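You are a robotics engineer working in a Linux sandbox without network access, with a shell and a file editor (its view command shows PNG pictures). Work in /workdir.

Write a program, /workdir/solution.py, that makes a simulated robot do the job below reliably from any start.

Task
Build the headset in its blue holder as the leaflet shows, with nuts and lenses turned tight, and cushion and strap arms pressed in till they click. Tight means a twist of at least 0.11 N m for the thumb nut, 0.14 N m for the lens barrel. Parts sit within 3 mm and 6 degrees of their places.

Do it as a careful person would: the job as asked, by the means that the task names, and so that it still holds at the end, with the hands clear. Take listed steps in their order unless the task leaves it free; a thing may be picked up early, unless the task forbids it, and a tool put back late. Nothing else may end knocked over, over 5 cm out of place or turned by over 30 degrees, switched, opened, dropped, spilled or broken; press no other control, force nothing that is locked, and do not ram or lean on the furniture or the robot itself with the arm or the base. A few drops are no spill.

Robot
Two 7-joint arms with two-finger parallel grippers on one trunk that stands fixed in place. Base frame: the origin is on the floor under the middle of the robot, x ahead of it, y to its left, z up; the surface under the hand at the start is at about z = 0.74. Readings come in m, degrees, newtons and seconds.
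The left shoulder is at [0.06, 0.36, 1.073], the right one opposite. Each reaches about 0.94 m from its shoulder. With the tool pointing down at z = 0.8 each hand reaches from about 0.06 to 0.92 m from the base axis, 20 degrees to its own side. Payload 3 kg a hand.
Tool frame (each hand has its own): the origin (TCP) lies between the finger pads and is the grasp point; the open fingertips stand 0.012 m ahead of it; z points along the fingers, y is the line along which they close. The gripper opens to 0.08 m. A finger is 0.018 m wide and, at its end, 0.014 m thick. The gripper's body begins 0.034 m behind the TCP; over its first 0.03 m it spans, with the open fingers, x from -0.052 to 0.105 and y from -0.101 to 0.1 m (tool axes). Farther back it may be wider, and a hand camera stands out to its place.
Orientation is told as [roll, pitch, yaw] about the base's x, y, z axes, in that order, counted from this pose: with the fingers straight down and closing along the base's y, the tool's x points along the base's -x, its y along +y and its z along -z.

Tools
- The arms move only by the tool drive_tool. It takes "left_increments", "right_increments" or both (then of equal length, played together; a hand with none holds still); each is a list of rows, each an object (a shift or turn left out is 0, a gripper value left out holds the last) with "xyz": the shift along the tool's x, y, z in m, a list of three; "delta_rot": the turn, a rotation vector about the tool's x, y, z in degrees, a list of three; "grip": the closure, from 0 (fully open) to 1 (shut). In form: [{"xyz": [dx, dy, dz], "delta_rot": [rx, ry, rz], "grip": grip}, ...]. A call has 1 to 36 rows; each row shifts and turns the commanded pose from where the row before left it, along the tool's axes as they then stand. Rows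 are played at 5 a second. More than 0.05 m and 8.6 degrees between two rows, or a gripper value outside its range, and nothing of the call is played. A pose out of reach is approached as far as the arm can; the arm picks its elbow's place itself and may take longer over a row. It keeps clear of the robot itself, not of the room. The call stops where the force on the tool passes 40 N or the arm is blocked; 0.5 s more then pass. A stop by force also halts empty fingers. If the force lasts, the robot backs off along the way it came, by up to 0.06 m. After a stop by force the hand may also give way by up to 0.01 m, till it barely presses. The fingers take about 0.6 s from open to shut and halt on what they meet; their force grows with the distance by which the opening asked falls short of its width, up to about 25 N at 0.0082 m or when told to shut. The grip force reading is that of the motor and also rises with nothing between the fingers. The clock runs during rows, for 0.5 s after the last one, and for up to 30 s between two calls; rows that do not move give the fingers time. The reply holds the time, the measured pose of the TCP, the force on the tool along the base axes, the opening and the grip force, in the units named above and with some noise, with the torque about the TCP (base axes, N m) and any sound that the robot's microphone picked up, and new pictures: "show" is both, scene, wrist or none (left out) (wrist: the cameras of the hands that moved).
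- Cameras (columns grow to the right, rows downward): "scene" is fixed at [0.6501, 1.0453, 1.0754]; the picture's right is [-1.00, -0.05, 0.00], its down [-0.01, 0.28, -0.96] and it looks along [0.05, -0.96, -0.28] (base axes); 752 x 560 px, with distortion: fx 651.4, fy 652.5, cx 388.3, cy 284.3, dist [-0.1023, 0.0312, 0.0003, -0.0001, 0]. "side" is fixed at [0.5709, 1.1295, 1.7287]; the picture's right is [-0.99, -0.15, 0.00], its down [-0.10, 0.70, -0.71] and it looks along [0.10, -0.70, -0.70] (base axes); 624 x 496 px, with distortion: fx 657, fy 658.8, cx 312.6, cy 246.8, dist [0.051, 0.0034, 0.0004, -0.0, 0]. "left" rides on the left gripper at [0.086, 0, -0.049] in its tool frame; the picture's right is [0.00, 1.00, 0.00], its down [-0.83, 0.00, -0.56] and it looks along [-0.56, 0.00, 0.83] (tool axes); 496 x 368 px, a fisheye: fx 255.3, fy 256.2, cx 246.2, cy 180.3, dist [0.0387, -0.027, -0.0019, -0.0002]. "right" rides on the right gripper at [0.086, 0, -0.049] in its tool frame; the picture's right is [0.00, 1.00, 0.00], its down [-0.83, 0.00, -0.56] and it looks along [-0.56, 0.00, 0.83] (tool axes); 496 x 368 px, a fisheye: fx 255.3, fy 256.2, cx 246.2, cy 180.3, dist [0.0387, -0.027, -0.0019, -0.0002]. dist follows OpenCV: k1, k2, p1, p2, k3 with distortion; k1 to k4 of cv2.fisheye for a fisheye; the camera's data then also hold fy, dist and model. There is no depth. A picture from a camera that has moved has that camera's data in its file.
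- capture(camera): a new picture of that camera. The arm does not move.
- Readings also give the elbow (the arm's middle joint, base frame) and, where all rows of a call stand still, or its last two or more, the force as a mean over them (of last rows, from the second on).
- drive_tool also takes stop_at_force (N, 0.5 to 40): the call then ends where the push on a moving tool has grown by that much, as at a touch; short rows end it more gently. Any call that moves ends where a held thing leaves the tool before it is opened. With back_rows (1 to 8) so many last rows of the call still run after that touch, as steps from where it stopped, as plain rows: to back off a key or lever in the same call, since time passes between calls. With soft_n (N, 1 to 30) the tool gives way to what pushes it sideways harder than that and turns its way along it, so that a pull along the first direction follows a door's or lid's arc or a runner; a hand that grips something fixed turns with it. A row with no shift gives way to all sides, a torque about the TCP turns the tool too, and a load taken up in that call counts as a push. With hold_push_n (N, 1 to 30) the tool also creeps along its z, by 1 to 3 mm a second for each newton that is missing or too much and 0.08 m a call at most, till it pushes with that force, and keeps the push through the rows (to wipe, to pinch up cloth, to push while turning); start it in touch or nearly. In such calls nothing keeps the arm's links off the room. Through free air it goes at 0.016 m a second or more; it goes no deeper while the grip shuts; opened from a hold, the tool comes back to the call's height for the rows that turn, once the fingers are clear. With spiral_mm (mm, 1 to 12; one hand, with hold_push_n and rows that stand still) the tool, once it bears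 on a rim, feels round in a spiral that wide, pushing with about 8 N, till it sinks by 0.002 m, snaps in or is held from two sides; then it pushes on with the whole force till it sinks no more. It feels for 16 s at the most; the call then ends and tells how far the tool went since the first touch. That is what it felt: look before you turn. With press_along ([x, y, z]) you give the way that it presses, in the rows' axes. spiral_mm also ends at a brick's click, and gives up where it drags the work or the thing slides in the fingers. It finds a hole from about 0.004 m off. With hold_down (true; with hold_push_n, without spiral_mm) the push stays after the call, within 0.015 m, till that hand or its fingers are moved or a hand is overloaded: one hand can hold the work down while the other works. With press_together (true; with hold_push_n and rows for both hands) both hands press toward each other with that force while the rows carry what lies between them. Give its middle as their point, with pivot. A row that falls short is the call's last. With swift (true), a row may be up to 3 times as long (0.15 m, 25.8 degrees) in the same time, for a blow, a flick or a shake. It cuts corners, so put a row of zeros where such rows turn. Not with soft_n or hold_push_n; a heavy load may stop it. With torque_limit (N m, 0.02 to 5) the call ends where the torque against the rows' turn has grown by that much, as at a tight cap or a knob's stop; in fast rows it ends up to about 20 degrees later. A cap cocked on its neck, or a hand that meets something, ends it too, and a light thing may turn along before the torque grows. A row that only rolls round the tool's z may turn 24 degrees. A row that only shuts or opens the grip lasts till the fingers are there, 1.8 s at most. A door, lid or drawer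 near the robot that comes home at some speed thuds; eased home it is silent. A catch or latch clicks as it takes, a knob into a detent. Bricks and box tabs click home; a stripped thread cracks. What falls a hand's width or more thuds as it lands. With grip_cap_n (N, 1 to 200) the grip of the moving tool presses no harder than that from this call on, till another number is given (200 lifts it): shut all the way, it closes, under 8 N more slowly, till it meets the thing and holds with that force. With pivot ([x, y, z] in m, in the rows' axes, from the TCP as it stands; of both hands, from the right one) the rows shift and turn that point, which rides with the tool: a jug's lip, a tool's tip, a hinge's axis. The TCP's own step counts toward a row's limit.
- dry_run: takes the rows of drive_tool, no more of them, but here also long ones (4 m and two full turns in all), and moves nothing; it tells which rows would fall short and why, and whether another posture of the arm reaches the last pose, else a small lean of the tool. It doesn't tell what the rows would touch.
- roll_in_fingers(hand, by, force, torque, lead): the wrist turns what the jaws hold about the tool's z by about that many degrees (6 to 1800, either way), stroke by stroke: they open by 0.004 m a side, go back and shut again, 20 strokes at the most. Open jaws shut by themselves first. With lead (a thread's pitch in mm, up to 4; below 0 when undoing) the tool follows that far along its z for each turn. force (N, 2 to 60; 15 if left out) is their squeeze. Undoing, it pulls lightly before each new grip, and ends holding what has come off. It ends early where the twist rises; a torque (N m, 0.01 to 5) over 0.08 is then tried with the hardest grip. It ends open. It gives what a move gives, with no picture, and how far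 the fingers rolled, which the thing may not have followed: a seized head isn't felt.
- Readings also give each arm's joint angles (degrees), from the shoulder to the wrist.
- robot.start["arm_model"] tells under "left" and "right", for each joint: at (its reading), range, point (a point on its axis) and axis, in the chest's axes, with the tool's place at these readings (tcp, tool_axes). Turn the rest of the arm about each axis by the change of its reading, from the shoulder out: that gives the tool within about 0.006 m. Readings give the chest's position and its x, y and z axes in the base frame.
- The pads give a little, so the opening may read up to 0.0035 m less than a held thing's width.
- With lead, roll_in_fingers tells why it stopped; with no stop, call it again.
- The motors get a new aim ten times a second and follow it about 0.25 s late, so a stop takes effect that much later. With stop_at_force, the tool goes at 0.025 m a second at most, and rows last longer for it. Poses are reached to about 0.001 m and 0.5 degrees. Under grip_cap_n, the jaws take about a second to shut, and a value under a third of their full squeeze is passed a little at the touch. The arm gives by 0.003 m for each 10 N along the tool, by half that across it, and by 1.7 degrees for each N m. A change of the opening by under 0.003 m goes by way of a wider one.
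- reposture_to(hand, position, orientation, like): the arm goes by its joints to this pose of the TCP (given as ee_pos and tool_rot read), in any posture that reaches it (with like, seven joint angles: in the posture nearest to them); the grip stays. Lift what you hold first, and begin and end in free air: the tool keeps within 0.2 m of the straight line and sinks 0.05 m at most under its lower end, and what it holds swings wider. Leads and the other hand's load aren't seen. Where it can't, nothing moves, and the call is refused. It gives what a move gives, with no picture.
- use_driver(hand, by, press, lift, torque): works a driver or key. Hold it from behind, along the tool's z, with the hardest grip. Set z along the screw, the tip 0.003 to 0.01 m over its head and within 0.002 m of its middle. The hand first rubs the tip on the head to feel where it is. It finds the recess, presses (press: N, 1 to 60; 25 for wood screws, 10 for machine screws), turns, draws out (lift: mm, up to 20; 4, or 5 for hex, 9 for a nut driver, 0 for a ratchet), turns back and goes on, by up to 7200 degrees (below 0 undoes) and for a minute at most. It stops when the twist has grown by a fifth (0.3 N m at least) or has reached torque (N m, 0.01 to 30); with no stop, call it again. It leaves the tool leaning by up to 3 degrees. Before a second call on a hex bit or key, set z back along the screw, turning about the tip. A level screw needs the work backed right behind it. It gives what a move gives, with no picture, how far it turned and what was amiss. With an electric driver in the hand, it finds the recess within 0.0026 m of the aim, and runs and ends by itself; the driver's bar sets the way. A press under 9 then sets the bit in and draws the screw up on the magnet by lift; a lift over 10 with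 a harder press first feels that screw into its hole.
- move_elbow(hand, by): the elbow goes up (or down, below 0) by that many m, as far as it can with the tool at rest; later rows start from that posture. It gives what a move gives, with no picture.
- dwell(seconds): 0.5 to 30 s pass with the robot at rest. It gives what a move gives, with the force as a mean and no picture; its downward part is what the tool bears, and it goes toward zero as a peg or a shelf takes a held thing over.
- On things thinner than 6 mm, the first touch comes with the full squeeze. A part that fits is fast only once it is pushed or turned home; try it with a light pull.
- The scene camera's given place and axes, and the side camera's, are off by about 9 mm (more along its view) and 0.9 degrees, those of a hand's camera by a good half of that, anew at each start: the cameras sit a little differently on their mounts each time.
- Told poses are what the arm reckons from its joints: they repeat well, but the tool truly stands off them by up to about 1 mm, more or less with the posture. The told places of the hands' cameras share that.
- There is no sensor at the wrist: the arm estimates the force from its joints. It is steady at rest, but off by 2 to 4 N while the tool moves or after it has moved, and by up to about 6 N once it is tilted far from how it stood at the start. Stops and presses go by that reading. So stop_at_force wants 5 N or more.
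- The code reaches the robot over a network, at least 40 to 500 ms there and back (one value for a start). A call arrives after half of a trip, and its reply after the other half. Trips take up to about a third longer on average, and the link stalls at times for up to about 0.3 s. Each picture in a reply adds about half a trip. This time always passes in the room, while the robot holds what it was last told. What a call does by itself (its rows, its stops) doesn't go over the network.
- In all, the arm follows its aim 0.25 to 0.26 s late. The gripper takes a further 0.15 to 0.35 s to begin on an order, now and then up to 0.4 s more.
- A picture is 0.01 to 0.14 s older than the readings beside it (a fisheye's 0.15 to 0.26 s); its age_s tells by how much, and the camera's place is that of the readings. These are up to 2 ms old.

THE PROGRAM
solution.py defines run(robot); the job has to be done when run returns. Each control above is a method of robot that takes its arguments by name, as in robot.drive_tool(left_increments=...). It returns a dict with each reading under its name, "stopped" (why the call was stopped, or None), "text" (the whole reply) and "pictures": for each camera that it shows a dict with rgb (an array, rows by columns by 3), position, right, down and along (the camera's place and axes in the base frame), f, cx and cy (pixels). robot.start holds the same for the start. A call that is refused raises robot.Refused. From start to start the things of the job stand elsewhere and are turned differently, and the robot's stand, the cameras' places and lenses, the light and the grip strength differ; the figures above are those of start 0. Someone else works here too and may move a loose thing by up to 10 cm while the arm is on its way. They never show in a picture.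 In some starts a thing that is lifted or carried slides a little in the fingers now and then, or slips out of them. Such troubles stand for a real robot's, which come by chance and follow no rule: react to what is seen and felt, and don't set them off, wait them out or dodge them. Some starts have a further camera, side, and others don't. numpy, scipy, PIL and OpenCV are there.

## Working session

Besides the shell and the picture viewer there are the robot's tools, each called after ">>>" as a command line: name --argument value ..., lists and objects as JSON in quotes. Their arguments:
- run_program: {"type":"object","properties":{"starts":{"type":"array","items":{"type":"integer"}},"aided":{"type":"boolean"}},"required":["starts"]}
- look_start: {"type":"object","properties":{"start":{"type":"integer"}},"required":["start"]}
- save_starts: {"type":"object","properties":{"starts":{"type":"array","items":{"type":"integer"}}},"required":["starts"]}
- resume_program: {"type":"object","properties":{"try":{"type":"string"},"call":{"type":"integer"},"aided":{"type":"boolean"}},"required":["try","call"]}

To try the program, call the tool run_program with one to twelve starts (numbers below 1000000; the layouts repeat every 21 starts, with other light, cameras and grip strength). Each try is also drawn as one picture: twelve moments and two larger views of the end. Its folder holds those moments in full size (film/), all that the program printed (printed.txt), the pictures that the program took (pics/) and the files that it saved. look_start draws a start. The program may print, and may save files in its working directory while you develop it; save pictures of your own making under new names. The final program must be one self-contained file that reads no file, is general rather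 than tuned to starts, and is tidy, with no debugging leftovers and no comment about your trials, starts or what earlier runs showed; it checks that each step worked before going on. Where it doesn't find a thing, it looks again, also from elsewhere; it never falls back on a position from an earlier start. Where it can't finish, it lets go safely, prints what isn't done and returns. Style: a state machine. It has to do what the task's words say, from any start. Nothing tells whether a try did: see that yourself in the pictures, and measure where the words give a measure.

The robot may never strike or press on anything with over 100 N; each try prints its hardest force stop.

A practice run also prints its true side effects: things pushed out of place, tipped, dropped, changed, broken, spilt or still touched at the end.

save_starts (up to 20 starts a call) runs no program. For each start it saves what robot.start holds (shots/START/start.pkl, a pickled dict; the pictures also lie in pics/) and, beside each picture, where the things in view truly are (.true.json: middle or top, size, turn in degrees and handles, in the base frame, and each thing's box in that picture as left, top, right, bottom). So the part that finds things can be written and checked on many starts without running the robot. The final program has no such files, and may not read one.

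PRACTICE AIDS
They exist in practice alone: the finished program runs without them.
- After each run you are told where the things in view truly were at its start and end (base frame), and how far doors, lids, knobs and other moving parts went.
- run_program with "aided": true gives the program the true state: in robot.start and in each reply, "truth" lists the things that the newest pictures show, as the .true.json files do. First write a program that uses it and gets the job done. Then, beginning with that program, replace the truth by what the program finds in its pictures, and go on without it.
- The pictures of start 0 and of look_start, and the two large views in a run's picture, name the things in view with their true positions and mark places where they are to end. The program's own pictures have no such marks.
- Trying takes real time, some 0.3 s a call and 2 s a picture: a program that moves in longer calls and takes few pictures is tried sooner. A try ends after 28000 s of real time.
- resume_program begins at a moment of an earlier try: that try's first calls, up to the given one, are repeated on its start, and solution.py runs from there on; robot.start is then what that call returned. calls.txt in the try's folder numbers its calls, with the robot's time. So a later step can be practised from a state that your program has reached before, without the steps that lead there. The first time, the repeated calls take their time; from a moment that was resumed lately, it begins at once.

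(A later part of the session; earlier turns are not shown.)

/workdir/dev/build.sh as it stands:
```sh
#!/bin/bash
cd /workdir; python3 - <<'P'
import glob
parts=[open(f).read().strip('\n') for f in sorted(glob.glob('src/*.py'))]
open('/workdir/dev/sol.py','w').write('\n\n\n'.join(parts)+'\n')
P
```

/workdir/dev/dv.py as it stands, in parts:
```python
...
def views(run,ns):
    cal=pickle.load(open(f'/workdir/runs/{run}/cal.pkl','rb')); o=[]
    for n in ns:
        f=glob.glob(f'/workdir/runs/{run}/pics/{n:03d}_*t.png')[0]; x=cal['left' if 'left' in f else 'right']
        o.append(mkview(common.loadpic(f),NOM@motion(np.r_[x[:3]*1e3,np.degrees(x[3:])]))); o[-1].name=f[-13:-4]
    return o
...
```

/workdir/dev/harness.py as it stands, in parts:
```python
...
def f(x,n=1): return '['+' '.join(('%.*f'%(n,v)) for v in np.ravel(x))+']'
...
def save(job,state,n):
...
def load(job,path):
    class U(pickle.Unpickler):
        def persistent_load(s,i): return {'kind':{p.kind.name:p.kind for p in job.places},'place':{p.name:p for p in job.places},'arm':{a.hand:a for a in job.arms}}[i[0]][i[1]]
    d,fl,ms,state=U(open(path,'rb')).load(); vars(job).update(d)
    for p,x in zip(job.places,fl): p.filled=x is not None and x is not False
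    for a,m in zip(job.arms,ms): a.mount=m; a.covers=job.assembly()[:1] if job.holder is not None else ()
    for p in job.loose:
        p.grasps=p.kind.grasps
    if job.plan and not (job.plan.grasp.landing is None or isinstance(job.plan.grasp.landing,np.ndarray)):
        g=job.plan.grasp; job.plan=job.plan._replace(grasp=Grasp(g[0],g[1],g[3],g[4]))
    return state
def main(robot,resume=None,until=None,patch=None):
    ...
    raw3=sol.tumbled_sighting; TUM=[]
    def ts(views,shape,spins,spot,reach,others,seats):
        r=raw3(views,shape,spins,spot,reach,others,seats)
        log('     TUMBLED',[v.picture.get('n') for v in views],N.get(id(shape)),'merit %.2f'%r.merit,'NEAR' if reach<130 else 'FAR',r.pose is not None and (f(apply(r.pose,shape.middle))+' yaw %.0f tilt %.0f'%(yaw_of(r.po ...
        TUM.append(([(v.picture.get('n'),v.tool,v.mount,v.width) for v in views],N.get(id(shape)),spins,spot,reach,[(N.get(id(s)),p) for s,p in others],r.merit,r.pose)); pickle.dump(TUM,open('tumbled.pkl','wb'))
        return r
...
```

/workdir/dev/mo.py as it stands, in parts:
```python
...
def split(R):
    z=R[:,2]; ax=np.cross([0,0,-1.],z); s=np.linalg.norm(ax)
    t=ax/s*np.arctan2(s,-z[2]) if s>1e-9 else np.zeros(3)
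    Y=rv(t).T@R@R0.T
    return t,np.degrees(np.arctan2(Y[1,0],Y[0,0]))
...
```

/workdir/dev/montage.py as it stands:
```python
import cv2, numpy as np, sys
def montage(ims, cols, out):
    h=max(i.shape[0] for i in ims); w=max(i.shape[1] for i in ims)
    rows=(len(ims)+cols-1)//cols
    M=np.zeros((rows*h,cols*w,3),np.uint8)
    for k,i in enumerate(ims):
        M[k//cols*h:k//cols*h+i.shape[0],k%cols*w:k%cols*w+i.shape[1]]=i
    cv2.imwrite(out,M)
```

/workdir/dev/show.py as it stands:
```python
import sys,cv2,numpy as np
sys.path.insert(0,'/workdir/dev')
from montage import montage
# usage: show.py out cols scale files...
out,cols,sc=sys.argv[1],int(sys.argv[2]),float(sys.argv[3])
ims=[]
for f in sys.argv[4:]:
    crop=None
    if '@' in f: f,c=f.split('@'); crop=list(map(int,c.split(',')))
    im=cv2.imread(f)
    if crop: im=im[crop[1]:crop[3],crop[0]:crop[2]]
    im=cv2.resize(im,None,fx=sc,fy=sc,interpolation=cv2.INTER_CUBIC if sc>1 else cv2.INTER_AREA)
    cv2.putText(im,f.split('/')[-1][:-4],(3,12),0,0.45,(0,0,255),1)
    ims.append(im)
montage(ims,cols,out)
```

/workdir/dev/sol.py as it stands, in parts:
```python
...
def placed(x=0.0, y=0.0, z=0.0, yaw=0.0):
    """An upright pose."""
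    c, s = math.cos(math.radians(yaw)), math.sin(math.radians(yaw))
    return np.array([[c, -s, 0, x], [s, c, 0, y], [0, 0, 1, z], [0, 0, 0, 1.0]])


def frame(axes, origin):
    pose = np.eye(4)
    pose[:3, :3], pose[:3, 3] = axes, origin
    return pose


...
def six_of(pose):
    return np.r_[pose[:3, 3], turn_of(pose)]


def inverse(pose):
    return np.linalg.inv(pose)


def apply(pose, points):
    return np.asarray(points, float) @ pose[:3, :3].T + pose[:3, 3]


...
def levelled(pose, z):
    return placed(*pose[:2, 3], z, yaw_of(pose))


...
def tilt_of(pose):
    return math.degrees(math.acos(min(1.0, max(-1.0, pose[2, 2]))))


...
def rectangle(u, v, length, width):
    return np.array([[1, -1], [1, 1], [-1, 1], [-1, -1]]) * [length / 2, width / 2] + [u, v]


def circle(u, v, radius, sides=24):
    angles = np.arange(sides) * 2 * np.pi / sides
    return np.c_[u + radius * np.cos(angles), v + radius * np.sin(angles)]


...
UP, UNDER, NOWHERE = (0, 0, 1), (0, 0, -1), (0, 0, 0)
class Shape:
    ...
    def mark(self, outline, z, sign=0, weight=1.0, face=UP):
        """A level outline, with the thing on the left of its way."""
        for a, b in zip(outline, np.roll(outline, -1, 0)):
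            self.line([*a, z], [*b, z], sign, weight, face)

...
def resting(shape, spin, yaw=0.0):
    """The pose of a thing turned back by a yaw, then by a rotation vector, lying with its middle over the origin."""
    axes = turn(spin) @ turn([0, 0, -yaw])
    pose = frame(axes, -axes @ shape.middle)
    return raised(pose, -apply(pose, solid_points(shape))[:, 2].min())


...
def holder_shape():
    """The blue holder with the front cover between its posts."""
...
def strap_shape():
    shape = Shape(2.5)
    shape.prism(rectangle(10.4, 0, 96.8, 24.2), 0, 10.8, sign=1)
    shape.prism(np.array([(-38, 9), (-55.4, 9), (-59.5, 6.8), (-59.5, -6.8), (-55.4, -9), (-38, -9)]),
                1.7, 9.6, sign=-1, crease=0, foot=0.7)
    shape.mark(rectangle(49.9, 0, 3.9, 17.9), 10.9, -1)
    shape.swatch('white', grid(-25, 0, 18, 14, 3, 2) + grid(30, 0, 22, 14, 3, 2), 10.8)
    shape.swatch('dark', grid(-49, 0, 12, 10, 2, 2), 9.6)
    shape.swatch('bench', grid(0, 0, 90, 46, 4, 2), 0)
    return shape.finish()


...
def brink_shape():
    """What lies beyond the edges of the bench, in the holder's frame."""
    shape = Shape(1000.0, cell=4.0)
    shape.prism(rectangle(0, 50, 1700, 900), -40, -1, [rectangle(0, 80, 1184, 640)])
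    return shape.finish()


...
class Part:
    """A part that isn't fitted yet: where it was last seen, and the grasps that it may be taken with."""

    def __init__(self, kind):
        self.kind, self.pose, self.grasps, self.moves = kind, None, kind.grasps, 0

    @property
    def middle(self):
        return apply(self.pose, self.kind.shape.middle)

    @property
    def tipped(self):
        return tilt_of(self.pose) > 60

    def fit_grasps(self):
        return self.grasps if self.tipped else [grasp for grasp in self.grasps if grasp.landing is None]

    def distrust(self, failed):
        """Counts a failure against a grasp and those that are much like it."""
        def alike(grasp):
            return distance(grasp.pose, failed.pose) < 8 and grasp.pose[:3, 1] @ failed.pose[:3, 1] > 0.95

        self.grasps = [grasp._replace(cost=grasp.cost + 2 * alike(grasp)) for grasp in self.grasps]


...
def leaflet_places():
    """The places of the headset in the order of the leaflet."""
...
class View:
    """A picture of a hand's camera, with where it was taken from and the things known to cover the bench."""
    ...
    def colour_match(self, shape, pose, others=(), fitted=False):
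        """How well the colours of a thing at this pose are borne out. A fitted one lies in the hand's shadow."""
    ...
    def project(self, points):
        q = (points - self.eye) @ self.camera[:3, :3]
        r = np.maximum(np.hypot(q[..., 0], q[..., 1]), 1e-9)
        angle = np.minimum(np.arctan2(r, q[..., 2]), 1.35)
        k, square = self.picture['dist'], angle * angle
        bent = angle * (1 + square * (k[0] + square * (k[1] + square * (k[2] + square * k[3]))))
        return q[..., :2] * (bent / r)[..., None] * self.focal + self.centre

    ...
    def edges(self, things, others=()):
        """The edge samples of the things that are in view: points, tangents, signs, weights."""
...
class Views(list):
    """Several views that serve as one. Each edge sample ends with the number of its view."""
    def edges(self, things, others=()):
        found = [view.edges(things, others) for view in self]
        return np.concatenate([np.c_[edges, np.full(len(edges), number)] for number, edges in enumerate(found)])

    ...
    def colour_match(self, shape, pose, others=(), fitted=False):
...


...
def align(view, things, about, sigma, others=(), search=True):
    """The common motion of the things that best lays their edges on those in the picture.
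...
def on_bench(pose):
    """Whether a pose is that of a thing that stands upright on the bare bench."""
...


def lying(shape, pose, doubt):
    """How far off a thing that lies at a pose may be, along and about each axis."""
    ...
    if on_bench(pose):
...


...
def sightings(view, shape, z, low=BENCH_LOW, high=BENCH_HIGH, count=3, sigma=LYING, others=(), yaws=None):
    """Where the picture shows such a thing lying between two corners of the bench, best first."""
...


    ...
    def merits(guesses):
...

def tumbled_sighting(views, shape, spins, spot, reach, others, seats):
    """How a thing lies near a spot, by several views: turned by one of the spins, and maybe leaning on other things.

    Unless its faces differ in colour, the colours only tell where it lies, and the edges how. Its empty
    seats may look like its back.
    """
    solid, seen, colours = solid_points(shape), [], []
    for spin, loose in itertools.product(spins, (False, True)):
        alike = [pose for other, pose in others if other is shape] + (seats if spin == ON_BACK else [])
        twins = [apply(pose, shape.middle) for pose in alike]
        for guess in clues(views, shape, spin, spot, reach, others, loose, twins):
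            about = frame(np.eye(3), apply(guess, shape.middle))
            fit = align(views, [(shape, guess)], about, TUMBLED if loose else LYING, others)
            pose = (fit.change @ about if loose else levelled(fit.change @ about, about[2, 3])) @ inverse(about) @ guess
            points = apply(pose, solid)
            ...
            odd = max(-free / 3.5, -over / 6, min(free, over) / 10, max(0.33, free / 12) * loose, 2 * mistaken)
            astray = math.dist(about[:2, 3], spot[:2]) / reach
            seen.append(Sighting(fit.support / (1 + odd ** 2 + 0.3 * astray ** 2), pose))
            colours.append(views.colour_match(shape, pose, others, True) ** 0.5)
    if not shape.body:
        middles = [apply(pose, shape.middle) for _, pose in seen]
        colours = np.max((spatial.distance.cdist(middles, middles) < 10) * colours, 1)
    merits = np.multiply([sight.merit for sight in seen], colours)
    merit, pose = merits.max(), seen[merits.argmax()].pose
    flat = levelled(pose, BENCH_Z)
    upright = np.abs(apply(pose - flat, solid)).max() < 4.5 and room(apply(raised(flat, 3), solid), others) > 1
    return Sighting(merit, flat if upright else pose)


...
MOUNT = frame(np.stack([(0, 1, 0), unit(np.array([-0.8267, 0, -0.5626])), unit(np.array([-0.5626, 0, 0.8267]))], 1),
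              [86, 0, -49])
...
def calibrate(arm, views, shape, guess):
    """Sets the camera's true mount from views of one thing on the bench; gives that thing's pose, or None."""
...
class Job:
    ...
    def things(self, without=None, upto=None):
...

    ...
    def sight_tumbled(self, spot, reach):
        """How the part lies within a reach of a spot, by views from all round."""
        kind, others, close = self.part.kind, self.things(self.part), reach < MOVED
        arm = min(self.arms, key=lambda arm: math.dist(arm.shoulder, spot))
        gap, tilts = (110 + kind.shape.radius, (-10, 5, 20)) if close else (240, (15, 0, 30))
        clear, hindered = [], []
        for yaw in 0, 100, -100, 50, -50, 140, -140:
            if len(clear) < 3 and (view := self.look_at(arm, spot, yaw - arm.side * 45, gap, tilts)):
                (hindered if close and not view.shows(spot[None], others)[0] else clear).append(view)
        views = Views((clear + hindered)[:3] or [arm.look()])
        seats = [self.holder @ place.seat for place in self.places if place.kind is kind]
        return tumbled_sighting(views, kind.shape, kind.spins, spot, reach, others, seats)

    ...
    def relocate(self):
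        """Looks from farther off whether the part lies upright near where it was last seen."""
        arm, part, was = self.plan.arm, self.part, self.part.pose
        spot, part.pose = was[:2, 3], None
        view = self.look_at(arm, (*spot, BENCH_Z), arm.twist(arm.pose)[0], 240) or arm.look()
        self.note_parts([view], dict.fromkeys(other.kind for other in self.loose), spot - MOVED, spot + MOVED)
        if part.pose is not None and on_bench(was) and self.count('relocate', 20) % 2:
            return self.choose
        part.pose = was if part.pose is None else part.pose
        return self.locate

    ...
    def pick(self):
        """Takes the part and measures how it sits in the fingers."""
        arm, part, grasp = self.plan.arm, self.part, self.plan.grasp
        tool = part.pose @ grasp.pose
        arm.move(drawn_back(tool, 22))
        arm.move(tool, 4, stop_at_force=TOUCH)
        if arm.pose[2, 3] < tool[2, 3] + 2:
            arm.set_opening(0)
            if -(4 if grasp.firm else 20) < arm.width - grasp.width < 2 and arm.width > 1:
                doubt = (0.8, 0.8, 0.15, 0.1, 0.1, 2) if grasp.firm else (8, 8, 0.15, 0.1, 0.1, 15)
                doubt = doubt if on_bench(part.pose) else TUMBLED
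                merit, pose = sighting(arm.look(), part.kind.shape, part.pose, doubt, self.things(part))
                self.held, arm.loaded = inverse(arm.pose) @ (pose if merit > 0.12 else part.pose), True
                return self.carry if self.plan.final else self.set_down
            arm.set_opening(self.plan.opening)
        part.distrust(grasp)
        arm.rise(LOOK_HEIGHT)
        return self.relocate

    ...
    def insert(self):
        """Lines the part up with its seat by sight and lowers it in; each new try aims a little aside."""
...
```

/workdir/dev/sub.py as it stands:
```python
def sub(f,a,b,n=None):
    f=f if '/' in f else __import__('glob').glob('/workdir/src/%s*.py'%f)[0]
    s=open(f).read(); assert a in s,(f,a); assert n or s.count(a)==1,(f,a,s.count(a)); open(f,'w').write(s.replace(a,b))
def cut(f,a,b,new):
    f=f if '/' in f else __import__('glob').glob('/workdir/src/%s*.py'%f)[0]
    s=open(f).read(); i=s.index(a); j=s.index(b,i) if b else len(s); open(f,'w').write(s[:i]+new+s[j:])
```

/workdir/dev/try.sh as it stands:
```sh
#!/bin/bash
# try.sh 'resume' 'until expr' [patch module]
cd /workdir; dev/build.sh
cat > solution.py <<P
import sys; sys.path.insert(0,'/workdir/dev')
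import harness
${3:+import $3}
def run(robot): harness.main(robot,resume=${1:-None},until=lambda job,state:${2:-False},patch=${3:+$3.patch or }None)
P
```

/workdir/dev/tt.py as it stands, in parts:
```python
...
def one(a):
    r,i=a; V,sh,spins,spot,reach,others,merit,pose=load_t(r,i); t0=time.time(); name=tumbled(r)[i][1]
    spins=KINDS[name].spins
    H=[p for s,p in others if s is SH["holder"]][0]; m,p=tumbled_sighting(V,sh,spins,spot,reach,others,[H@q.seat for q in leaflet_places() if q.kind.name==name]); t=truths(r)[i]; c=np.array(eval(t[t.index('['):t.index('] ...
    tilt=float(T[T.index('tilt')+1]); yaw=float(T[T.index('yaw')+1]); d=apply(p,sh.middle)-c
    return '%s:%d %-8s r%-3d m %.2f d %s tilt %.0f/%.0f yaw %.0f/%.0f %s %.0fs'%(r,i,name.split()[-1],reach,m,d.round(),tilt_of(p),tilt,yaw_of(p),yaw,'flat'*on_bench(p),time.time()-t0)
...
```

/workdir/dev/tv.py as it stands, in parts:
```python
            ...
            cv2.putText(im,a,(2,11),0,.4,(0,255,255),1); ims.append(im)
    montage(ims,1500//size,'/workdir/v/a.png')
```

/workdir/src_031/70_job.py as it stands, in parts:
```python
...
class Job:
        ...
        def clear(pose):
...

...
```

```bash
cd /workdir; cat > dev/off.py <<'E'
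"""offline views of a plain run"""
import sys,json,glob,os,pickle; sys.path.insert(0,'/workdir/dev')
import numpy as np, sol
from sol import *
from PIL import Image
np.set_printoptions(suppress=True,linewidth=200,precision=1)
def view(run,name,mount=MOUNT,width=80,covers=()):
    p=json.load(open('/workdir/runs/%s/pics/%s.json'%(run,name))); p['rgb']=np.array(Image.open('/workdir/runs/%s/pics/%s.png'%(run,name)).convert('RGB'))
    R=Rotation.from_matrix(np.stack([p[a] for a in('right','down','along')],1)).as_matrix()
    tool=frame(R,np.array(p['position'])*1e3)@inverse(MOUNT)
    return View(p,tool,mount,width,covers)
class A: mount=MOUNT
def calib(run,hand,y0):
    fn='/workdir/runs/%s/cal_%s.pkl'%(run,hand)
    if os.path.exists(fn): return pickle.load(open(fn,'rb'))
    names=sorted(os.path.basename(f)[:-4] for f in glob.glob('/workdir/runs/%s/pics/0[0-6]*_%s.png'%(run,hand)))
    V=[view(run,n) for n in names[4:10]]; a=A()
    H=calibrate(a,V,holder_shape(),placed(760,y0,740,-90))
    pickle.dump((a.mount,H),open(fn,'wb')); return a.mount,H
E
cat > dev/t30.py <<'E'
from off import *
run='065_start112'; M,H=calib(run,'left',50); print(six_of(inverse(MOUNT)@M),six_of(H))
P=leaflet_places(); K=P[-1].kind; sh=K.shape
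asm=[(holder_shape(),H)]+[(p.kind.shape,H@p.seat) for p in P[:-2]]
v=view(run,'461_left',M,80,asm[:1]); S=sightings(v,sh,740,np.array([500,-50]),np.array([700,300]))
for s in S: print(round(s.merit,2),six_of(s.pose))
other=levelled(S[0].pose,740)
others=[(sh,other),(brink_shape(),H)]+asm
raw=sol.align
def al(views,things,about,sigma,others=(),**k):
    r=raw(views,things,about,sigma,others,**k); p=r.change@things[0][1]
    if r.support>.3: print('   ',sigma[2],'sup %.2f n%d'%(r.support,r.count),apply(p,sh.middle),'x',p[:3,0].round(2)*100,'z',p[:3,2].round(2)*100,'col %.2f'%views.colour_match(sh,p,others,True))
    return r
sol.align=al
for names,spot,reach in ((('459_left','461_left','463_left'),np.array([570,150,755.]),130),(('466_left','468_left','470_left'),np.array([570,150,752.]),51)):
    V=Views(view(run,n,M,80,asm[:1]) for n in names)
    m,p=tumbled_sighting(V,sh,K.spins,spot,reach,others,[H@q.seat for q in P[-2:]])
    print(names,'%.2f'%m,apply(p,sh.middle),'tilt',tilt_of(p),on_bench(p))
E
cd dev; time python3 t30.py
```

```text
[-2.9  3.1 11.1 -0.3  0.8 -0.1] [760.5  50.4 740.   -0.   -0.  -90.2]
0.57 [608.8  10.6 739.9   0.   -0.  119.6]
0.17 [592.2  40.7 740.    0.    0.  -61.1]
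0.11 [598.1 134.9 740.    0.    0.   74.8]
    0.3 sup 0.32 n457 [605.8  18.  756.2] x [-48.  87.   0.] z [  0.  -0. 100.] col 0.66
    3.0 sup 0.33 n573 [584.6 137.4 767.2] x [22. 97.  1.] z [ 76. -18.  62.] col 0.66
    3.0 sup 0.40 n438 [598.3  30.4 745.7] x [ 49. -87.  -1.] z [14.  7. 99.] col 0.61
    3.0 sup 0.43 n474 [598.5  29.8 744.9] x [ 48. -88.  -2.] z [  3.  -1. 100.] col 0.57
    0.3 sup 0.35 n482 [591.  137.1 752.1] x [22. 98.  0.] z [ 98. -22.   0.] col 0.80
    0.3 sup 0.32 n480 [591.1 135.8 752. ] x [23. 97.  0.] z [ 97. -23.   0.] col 0.81
    3.0 sup 0.43 n503 [588.2 136.7 751.2] x [23. 97.  0.] z [ 95. -22. -21.] col 0.80
('459_left', '461_left', '463_left') 0.31 [591.  137.1 752.1] tilt 90.0 False
    3.0 sup 0.35 n547 [591.4 135.8 750.7] x [23. 97. -1.] z [ 97. -23.   7.] col 0.69
('466_left', '468_left', '470_left') 0.22 [590.5 136.5 752.1] tilt 90.0 False
real	0m36.298s
user	0m41.820s
sys	0m1.916s
```

```bash
cd /workdir; cat > dev/t31.py <<'E'
from off import *
run='065_start112'; M,H=calib(run,'left',50)
P=leaflet_places(); K=P[-1].kind; sh=K.shape
asm=[(holder_shape(),H)]+[(p.kind.shape,H@p.seat) for p in P[:-2]]
pose=placed(590.8,136.8,740,77)@resting(sh,[90,0,0])
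ims=[]
for n in '473_left','466_left','468_left','470_left':
    v=view(run,n,M,25 if n[:3]=='473' else 80,asm[:1])
    for d in 1.5,6:
        r=align(v,[(sh,pose)],pose,lying(sh,pose,d),asm); print(n,d,'%.2f'%r.support,r.count,six_of(inverse(pose)@r.change@pose))
    E=v.edges([(sh,pose)]); px=v.project(E[:,:3]); c=px.mean(0); S=4
    x0,y0=np.clip(c-110,0,[496-220,368-220]).astype(int)
    im=cv2.resize(v.rgb[y0:y0+220,x0:x0+220],None,fx=S,fy=S,interpolation=cv2.INTER_CUBIC)
    for p,e in zip(px,E): cv2.circle(im,tuple(((p-[x0,y0]+.5)*S).astype(int)),1,{1:(255,0,0),0:(0,200,0),-1:(0,80,255)}[int(e[6])],-1)
    ims.append(im)
Image.fromarray(np.vstack([np.hstack(ims[:2]),np.hstack(ims[2:])])).save('/workdir/v/a.png')
E
cd dev; python3 t31.py
```

```text
473_left 1.5 0.52 103 [-0.3  0.   0.9  0.2  0.  -0.1]
473_left 6 0.58 103 [-0.7 -1.   0.7  0.8  0.  -0.7]
466_left 1.5 0.41 172 [ 0.2 -0.7 -0.4 -0.2  0.5 -0.1]
466_left 6 0.46 181 [-0.3 -1.2  0.1 -1.3  0.8  0.3]
468_left 1.5 0.37 186 [-0.1 -0.2  0.1 -0.2  0.1  0. ]
468_left 6 0.51 186 [ 0.7 -2.9  1.2 -1.9 -0.1  0.6]
470_left 1.5 0.31 189 [-0.6 -0.8  1.   0.2 -0.6  0.1]
470_left 6 0.38 189 [-1.5 -2.3 -0.   1.2 -0.2 -0.1]
```

View /workdir/v/a.png

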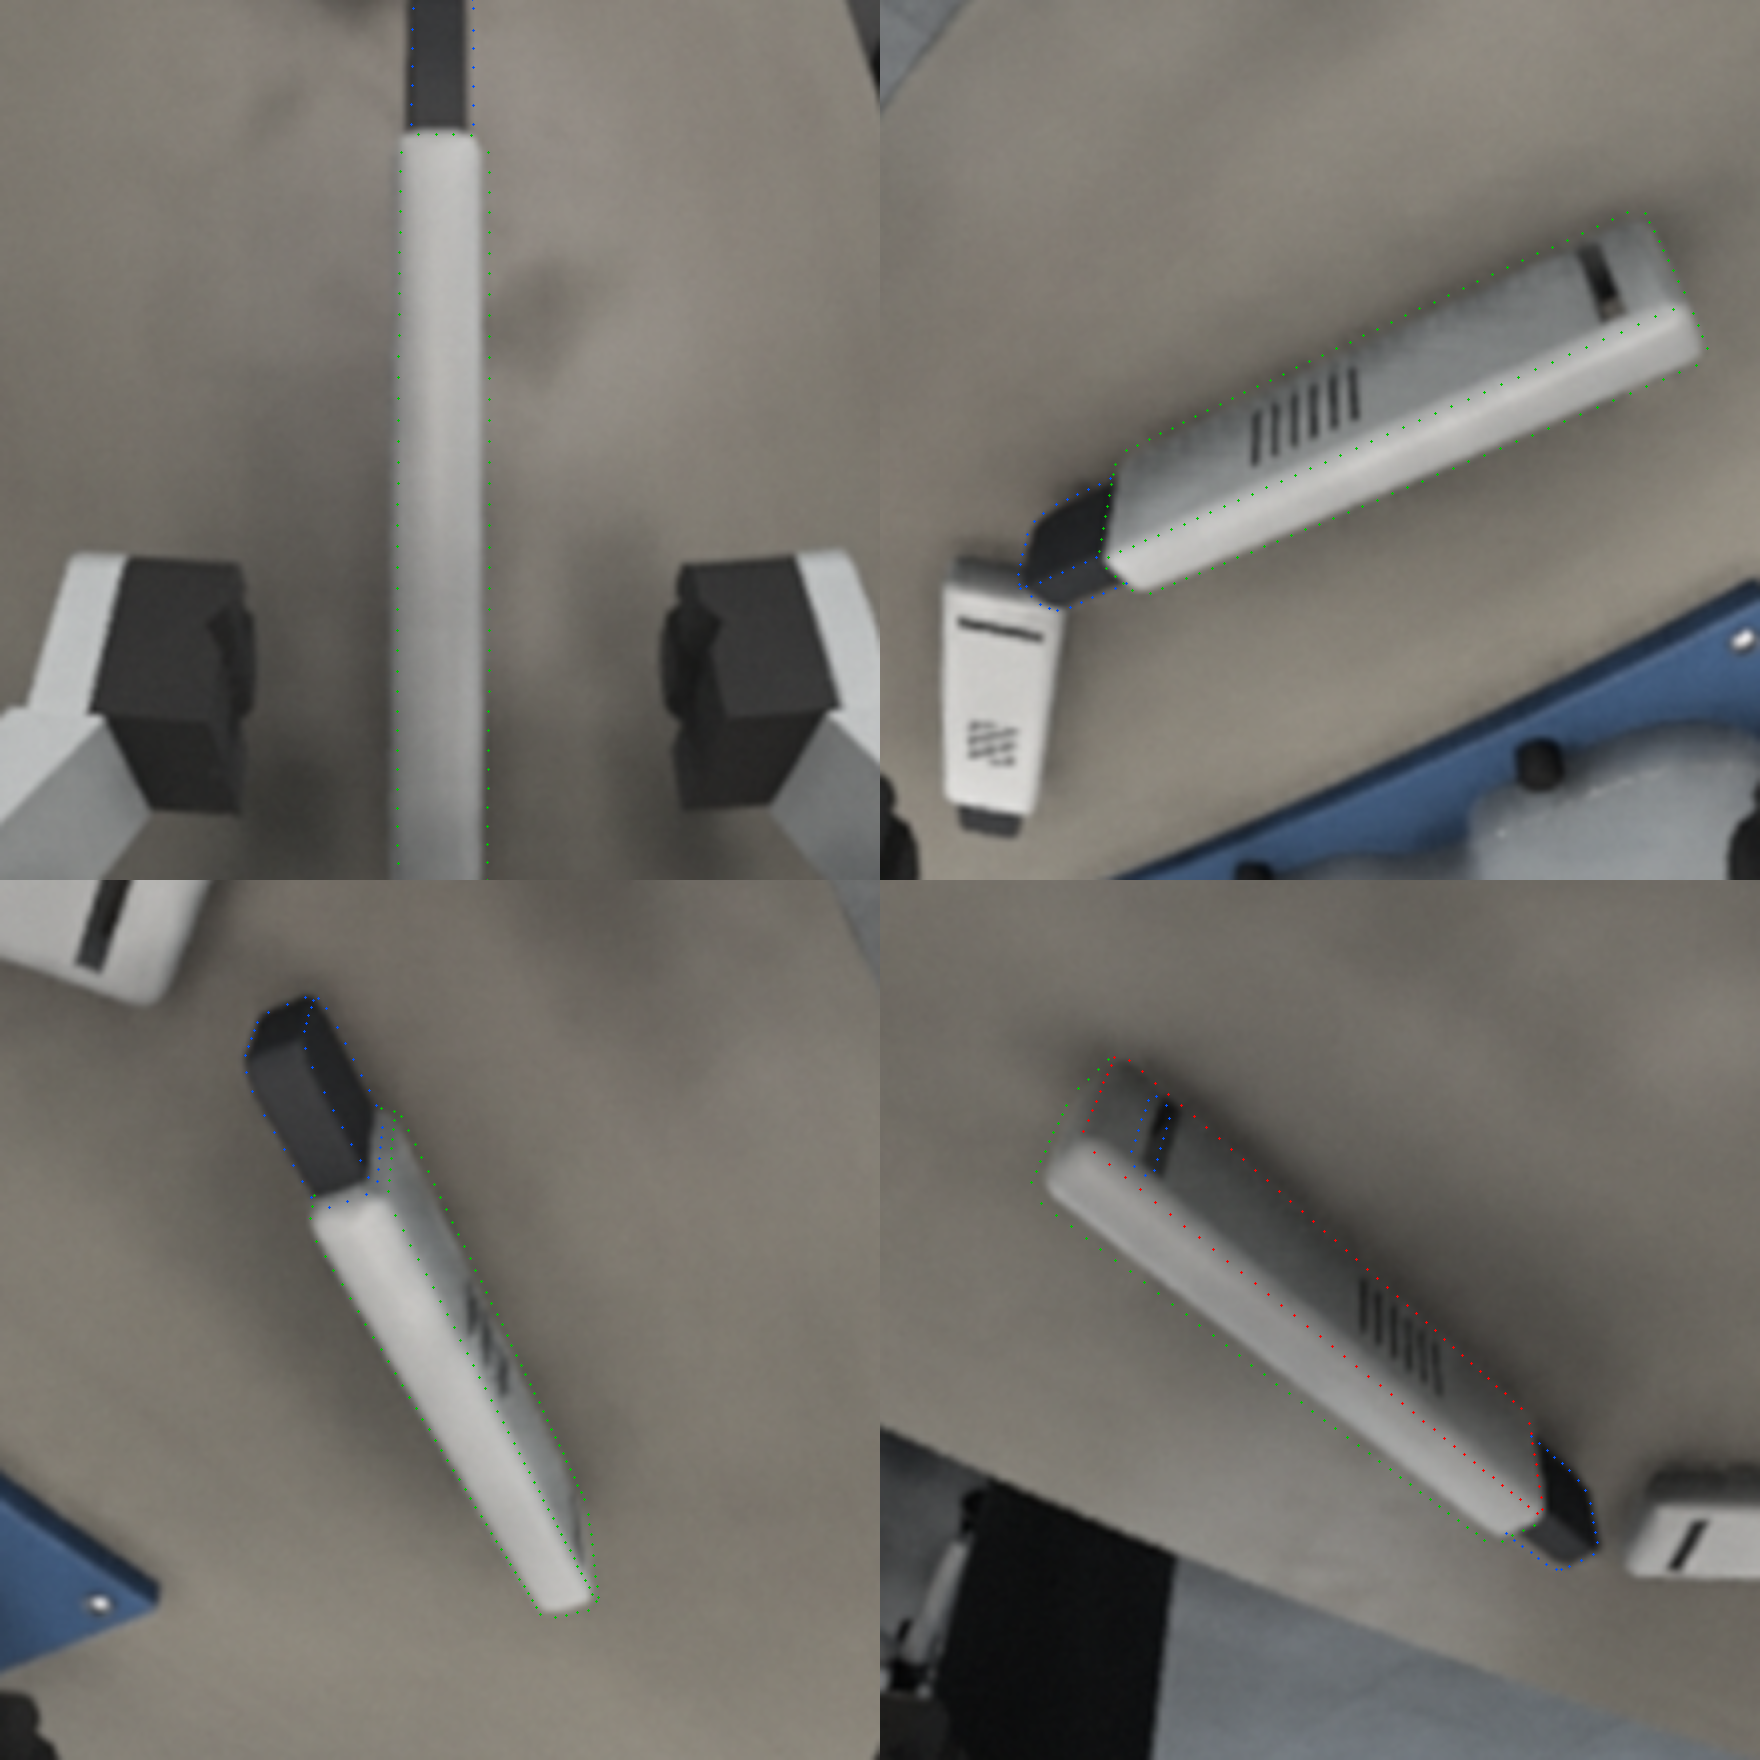

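```bash
cd /workdir; cat > dev/t30.py <<'E'
from off import *
run='065_start112'; M,H=calib(run,'left',50)
P=leaflet_places(); K=P[-1].kind; sh=K.shape
asm=[(holder_shape(),H)]+[(p.kind.shape,H@p.seat) for p in P[:-2]]
others=[(sh,placed(615,54,740,-87)),(brink_shape(),H)]+asm
raw=sol.align
def al(views,things,about,sigma,others=(),**k):
    r=raw(views,things,about,sigma,others,**k); p=r.change@things[0][1]
    if r.support>.22: print('   ',sigma[2],'sup %.2f n%d'%(r.support,r.count),apply(p,sh.middle),'x',p[:3,0].round(2)*100,'z',p[:3,2].round(2)*100,'col %.2f'%views.colour_match(sh,p,others,True))
    return r
sol.align=al
spot=np.array([570,150,755.])
for names,reach in ((('459_left','461_left','463_left'),130),(('466_left','468_left','470_left'),51),(('477_left','479_left','482_left'),130),(('484_left','486_left','488_left'),51)):
    V=Views(view(run,n,M,80,asm[:1]) for n in names)
    m,p=tumbled_sighting(V,sh,K.spins,spot,reach,others,[H@q.seat for q in P[-2:]]); spot=apply(p,sh.middle)
    print(names,'%.2f'%m,apply(p,sh.middle),'tilt',tilt_of(p),on_bench(p))
for n in '451_left','473_left','492_left','615_left':
    v=view(run,n); print(n,v.tool[:3,3],v.tool[:3,2].round(2)*100)
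E
cd dev; time python3 t30.py
```

```text
    0.3 sup 0.32 n456 [605.9  17.8 756.2] x [-48.  87.   0.] z [  0.  -0. 100.] col 0.65
    0.3 sup 0.25 n462 [595.5  36.5 756.2] x [ 49. -87.  -0.] z [  0.  -0. 100.] col 0.40
    3.0 sup 0.68 n358 [609.5  10.4 743.5] x [-49.  87.   1.] z [ -6.  -5. 100.] col 0.75
    3.0 sup 0.55 n439 [608.9  10.9 745.2] x [-48.  87.   2.] z [-17. -11.  98.] col 0.75
    3.0 sup 0.29 n515 [595.9  35.3 753.7] x [ 47. -88.  -7.] z [-60. -38.  70.] col 0.32
    3.0 sup 0.33 n572 [584.5 137.5 767.6] x [23. 97.  0.] z [ 77. -18.  62.] col 0.66
    3.0 sup 0.34 n443 [599.5  29.7 749.3] x [ 49. -86.  11.] z [-29.  -5.  95.] col 0.59
    0.3 sup 0.34 n483 [591.  137.1 752.1] x [22. 98.  0.] z [ 98. -22.   0.] col 0.80
    0.3 sup 0.26 n489 [588.7 126.9 752.1] x [22. 98.  0.] z [ 98. -22.   0.] col 0.71
    0.3 sup 0.26 n480 [592.3 142.6 752.1] x [22. 98.  0.] z [ 98. -22.   0.] col 0.62
    0.3 sup 0.24 n485 [587.5 137.4 752.1] x [16. 99.  0.] z [ 99. -16.  -0.] col 0.78
    3.0 sup 0.38 n516 [592.3 135.7 750. ] x [23. 97. -1.] z [ 97. -23.  10.] col 0.66
    3.0 sup 0.26 n517 [589.3 137.1 766.4] x [21. 97. 13.] z [ 95. -23.  21.] col 0.85
    3.0 sup 0.26 n513 [587.  126.6 765.1] x [20. 95. 24.] z [ 95. -24.  19.] col 0.74
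    3.0 sup 0.28 n468 [589.1 137.6 770. ] x [22. 97. -1.] z [ 96. -22.  19.] col 0.71
    3.0 sup 0.36 n461 [585.4 127.1 751.8] x [23. 97. -2.] z [ 94. -22. -26.] col 0.72
    3.0 sup 0.22 n517 [584.7 125.  781.9] x [11. 77. 63.] z [ 98. -19.   6.] col 0.77
    0.3 sup 0.23 n368 [580.3  87.1 799.1] x [ -0.  -0. 100.] z [-98.  22.   0.] col 0.57
    3.0 sup 0.23 n449 [578.5 113.2 792.8] x [-4. 66. 75.] z [-95.  22. -24.] col 0.59
    3.0 sup 0.23 n519 [593.4 117.  783. ] x [33. 75. 58.] z [ 94. -21. -26.] col 0.62
('459_left', '461_left', '463_left') 0.30 [591.  137.1 752.1] tilt 90.0 False
    0.3 sup 0.25 n558 [589.4 135.9 745.2] x [22. 98. -0.] z [ -0.   0. 100.] col 0.65
    0.3 sup 0.23 n566 [587.3 126.  745.3] x [22. 98. -0.] z [  0.   0. 100.] col 0.57
    3.0 sup 0.30 n510 [589.3 136.3 751.8] x [22. 97.  0.] z [-60.  13.  79.] col 0.68
    3.0 sup 0.26 n564 [584.  137.7 762.9] x [20. 98.  3.] z [ 47. -12.  88.] col 0.65
    3.0 sup 0.24 n566 [584.7 136.2 756.2] x [20. 98.  3.] z [ -9.  -1. 100.] col 0.70
    3.0 sup 0.24 n557 [586.  137.5 755.2] x [20. 98.  3.] z [ -6.  -1. 100.] col 0.65
    3.0 sup 0.23 n533 [590.1 132.4 749.9] x [22. 97.  1.] z [ 69. -16.  70.] col 0.70
    0.3 sup 0.27 n547 [590.5 136.6 752. ] x [21. 98.  0.] z [ 98. -21.   0.] col 0.72
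    3.0 sup 0.33 n548 [591.8 135.9 750.4] x [23. 97. -1.] z [ 97. -23.  10.] col 0.68
    3.0 sup 0.33 n547 [591.1 136.5 751.1] x [23. 97. -1.] z [ 97. -23.   6.] col 0.70
    3.0 sup 0.28 n501 [586.9 136.9 754. ] x [22. 98.  0.] z [ 79. -18. -58.] col 0.79
('466_left', '468_left', '470_left') 0.24 [590.5 136.6 752.1] tilt 90.0 False
    0.3 sup 0.27 n558 [606.   17.1 756.1] x [-49.  87.   0.] z [ -0.  -0. 100.] col 0.69
    0.3 sup 0.22 n558 [598.2  31.  756.2] x [ 49. -87.  -0.] z [  0.  -0. 100.] col 0.50
    3.0 sup 0.48 n496 [609.3  11.8 747.2] x [-49.  87.   4.] z [-24. -17.  95.] col 0.88
    3.0 sup 0.41 n490 [598.8  30.5 746.9] x [ 49. -87.  -1.] z [-22. -14.  96.] col 0.61
    3.0 sup 0.28 n560 [596.4 134.7 764.4] x [25. 96. 10.] z [-79.  14.  59.] col 0.72
    3.0 sup 0.54 n511 [609.2  11.8 745.7] x [-49.  87.   3.] z [  6.   0. 100.] col 0.89
    3.0 sup 0.28 n528 [599.1  31.5 757.3] x [ 49. -87.   3.] z [76. 45. 47.] col 0.65
    3.0 sup 0.26 n554 [583.8 137.4 758.7] x [20. 98.  7.] z [ 37. -15.  92.] col 0.64
    0.3 sup 0.33 n488 [591.  136.7 752. ] x [22. 98.  0.] z [ 98. -22.   0.] col 0.83
    0.3 sup 0.25 n485 [589.1 128.5 752.1] x [22. 98.  0.] z [ 98. -22.   0.] col 0.71
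    0.3 sup 0.24 n483 [587.8 137.2 752.1] x [16. 99.  0.] z [ 99. -16.  -0.] col 0.80
    3.0 sup 0.35 n507 [593.  135.8 750.5] x [22. 97.  0.] z [ 97. -22.  13.] col 0.62
    3.0 sup 0.28 n515 [588.7 136.5 769.9] x [21. 97.  9.] z [ 94. -22.  26.] col 0.76
    3.0 sup 0.23 n474 [589.8 135.6 767.6] x [21. 93. 30.] z [ 97. -24.   8.] col 0.83
    3.0 sup 0.25 n514 [589.  136.4 768.6] x [23. 97. -2.] z [ 95. -22.  24.] col 0.70
    3.0 sup 0.27 n488 [586.4 128.6 758.7] x [22. 98.  1.] z [ 97. -22.  -3.] col 0.70
    3.0 sup 0.23 n517 [585.8 137.6 756.3] x [21. 98.  2.] z [ 79. -16. -59.] col 0.82
('477_left', '479_left', '482_left') 0.30 [591.  136.7 752.1] tilt 90.0 False
    0.3 sup 0.25 n558 [589.8 135.7 745.3] x [21. 98. -0.] z [  0.   0. 100.] col 0.68
    3.0 sup 0.27 n509 [589.3 136.3 752.3] x [22. 98.  0.] z [-63.  14.  76.] col 0.67
    3.0 sup 0.22 n549 [584.9 137.4 762. ] x [18. 98.  8.] z [ 53. -16.  83.] col 0.75
    3.0 sup 0.22 n566 [584.  137.2 759.2] x [17. 98.  6.] z [14. -9. 99.] col 0.72
    3.0 sup 0.29 n510 [594.4 135.6 751.6] x [22. 97.  0.] z [ 44. -11.  89.] col 0.62
    3.0 sup 0.25 n516 [586.3 137.1 754.3] x [21. 98.  2.] z [-28.   4.  96.] col 0.63
    3.0 sup 0.23 n564 [584.7 137.5 760.8] x [20. 98.  3.] z [ 34. -10.  93.] col 0.72
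    0.3 sup 0.29 n547 [590.6 136.5 752. ] x [21. 98.  0.] z [ 98. -21.   0.] col 0.72
    3.0 sup 0.37 n547 [591.5 136.1 750.6] x [23. 97. -1.] z [ 97. -23.   4.] col 0.70
    3.0 sup 0.37 n548 [591.5 136.  750.7] x [23. 97. -1.] z [ 97. -23.   5.] col 0.70
    3.0 sup 0.25 n554 [586.6 137.2 755.4] x [14. 99.  8.] z [ 99. -13.  -3.] col 0.78
('484_left', '486_left', '488_left') 0.25 [590.6 136.5 752.1] tilt 90.0 False
451_left [565.6 206.3 800.5] [ -1. -71. -71.]
473_left [594.9 159.1 801.3] [-16. -69. -70.]
492_left [596.7 167.5 801.5] [-15. -69. -71.]
615_left [587.1 115.2 812.6] [   0.    0. -100.]
real	1m12.307s
user	1m19.572s
sys	0m3.336s
```

```bash
cd /workdir; sel(){ P=runs/065_start$1/pics; ls $P | grep png | awk -F_ -v a=$2 -v b=$3 '$1>=a && $1<=b' | sed "s|^|$P/|"; }; python3 dev/show.py v/a.png 8 0.5 $(sel 108 380 420 | head -16) $(sel 109 393 450 | head -24) $(sel 113 80 125 | head -16)
```

```text
(no output)
```

View /workdir/v/a.png

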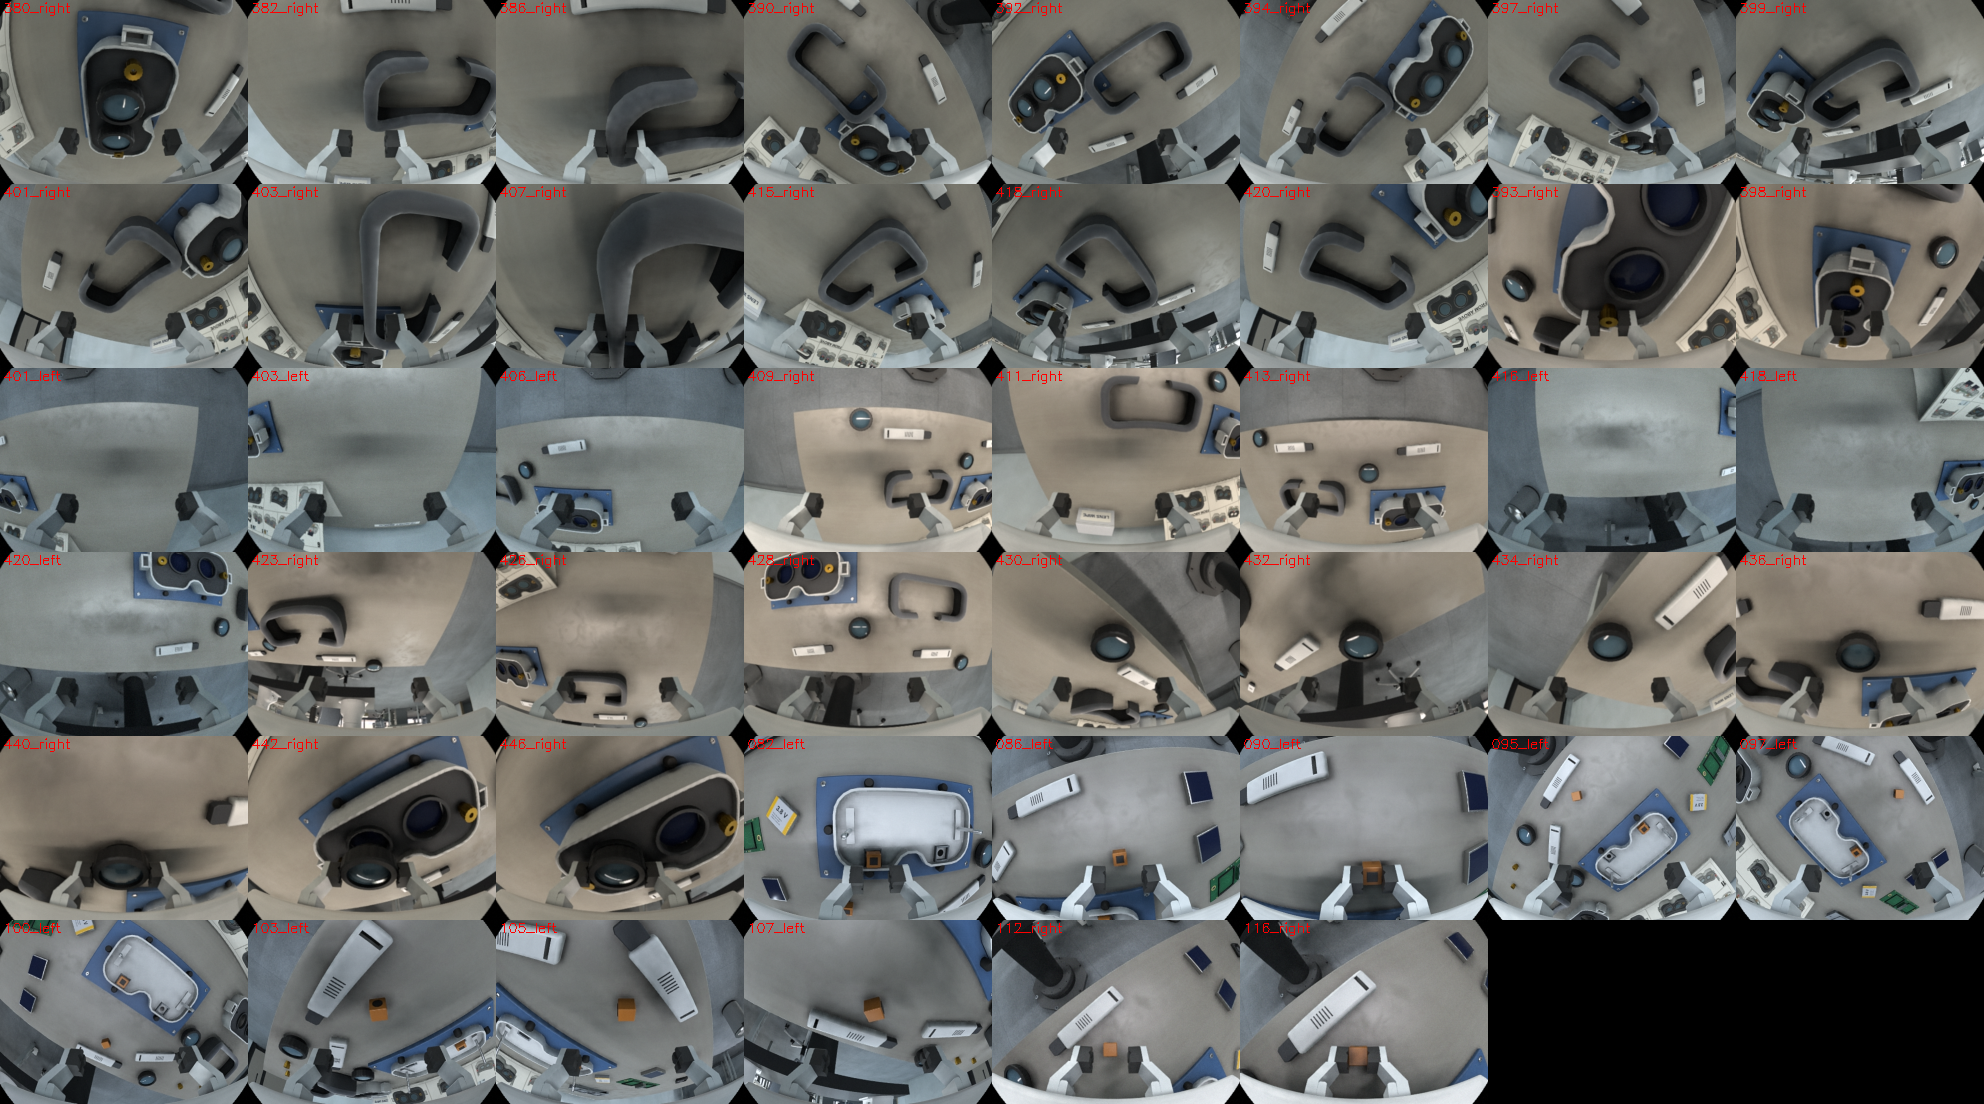

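```bash
cd /workdir; cp -r src src_065; cat > /tmp/e.py <<'E'
import sys; sys.path.insert(0,'/workdir/dev')
from sub import *
import glob
def where(t): return [f.split('/')[-1][:2] for f in glob.glob('/workdir/src/*.py') if t in open(f).read()][0]
def s(a,b): sub(where(a),a,b)
s("""    shape.mark(rectangle(49.9, 0, 3.9, 17.9), 10.9, -1)
""","""    slot = rectangle(49.9, 0, 3.9, 17.9)
    shape.mark(slot, 10.9, -1)
    shape.mark(slot[::-1], 0, -1, face=UNDER)
""")
s('''    """A part that isn't fitted yet: where it was last seen, and the grasps that it may be taken with."""

    def __init__(self, kind):
        self.kind, self.pose, self.grasps, self.moves = kind, None, kind.grasps, 0
''','''    """A part that isn't fitted yet: where it was last seen, and the grasps that it may be taken with.

    refuted are the poses in which a hand came for it in vain since it was last held.
    """

    def __init__(self, kind):
        self.kind, self.pose, self.grasps, self.moves = kind, None, kind.grasps, 0
        self.refuted = []
''')
s("def tumbled_sighting(views, shape, spins, spot, reach, others, seats):","def tumbled_sighting(views, shape, spins, spot, reach, others, seats, refuted):")
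s('''    seats may look like its back.
    """
''','''    seats may look like its back. Poses like those that are refuted give way to a close second.
    """
    def trust(pose):
        return 0.75 ** sum(math.dist(apply(pose, shape.middle), apply(old, shape.middle)) < 8
                           and abs(tilt_of(pose) - tilt_of(old)) < 20 for old in refuted)

''')
s("""    merit, pose = merits.max(), seen[merits.argmax()].pose
""","""    best = np.argmax(merits * [trust(sight.pose) for sight in seen])
    merit, pose = merits[best], seen[best].pose
""")
s("kind.spins, spot, reach, others, seats)","kind.spins, spot, reach, others, seats, self.part.refuted)")
s("""        spot, part.pose = was[:2, 3], None
""","""        spot, part.pose = was[:2, 3], None
        part.refuted.append(was)
""")
s("""(pose if merit > 0.12 else part.pose), True
""","""(pose if merit > 0.12 else part.pose), True
                part.refuted.clear()
""")
E
python3 /tmp/e.py; dev/build.sh; diff dev/sol_065.py dev/sol.py | grep -c '^[<>]'; awk 'length>120' dev/sol.py
sed -i 's/def ts(views,shape,spins,spot,reach,others,seats):/def ts(views,shape,spins,spot,reach,others,seats,refuted):/; s/r=raw3(views,shape,spins,spot,reach,others,seats)/r=raw3(views,shape,spins,spot,reach,others,seats,refuted)/; s/        p.grasps=p.kind.grasps/        p.grasps=p.kind.grasps; p.refuted=getattr(p,"refuted",[])/' dev/harness.py
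sed -i 's/if q.kind.name==name\]); t=/if q.kind.name==name],[]); t=/' dev/tt.py
cat > dev/t30.py <<'E'
from off import *
run='065_start112'; M,H=calib(run,'left',50)
P=leaflet_places(); K=P[-1].kind; sh=K.shape
asm=[(holder_shape(),H)]+[(p.kind.shape,H@p.seat) for p in P[:-2]]
others=[(sh,placed(615,54,740,-87)),(brink_shape(),H)]+asm
for names in (('466_left','468_left','470_left'),('484_left','486_left','488_left'),('502_left','504_left','507_left'),('521_left','523_left','525_left')):
  V=Views(view(run,n,M,80,asm[:1]) for n in names)
  for spot in ([591,137,752.],[588,133,745.],[593,140,750.]):
    m,p=tumbled_sighting(V,sh,K.spins,np.array(spot),51,others,[H@q.seat for q in P[-2:]],[])
    print(names[0],'%.2f'%m,apply(p,sh.middle),'tilt %.0f'%tilt_of(p),on_bench(p),flush=True)
E
cd dev; time python3 t30.py
```

```text
25
466_left 0.24 [590.9 135.6 752.1] tilt 90 False
466_left 0.24 [590.9 135.6 752.1] tilt 90 False
466_left 0.24 [590.8 135.6 752.1] tilt 90 False
484_left 0.24 [590.8 135.8 752.1] tilt 90 False
484_left 0.24 [591.2 135.6 752.1] tilt 90 False
484_left 0.24 [590.8 135.7 752.1] tilt 90 False
502_left 0.25 [590.9 135.7 752.1] tilt 90 False
502_left 0.24 [590.9 135.7 752.1] tilt 90 False
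502_left 0.25 [590.9 135.7 752.1] tilt 90 False
521_left 0.25 [590.9 135.7 752.1] tilt 90 False
521_left 0.26 [590.9 135.7 752.1] tilt 90 False
521_left 0.25 [590.9 135.7 752.1] tilt 90 False
real	2m12.491s
user	2m30.135s
sys	0m5.737s
```

```bash
cd /workdir; dev/try.sh None False
```

```text
(no output)
```

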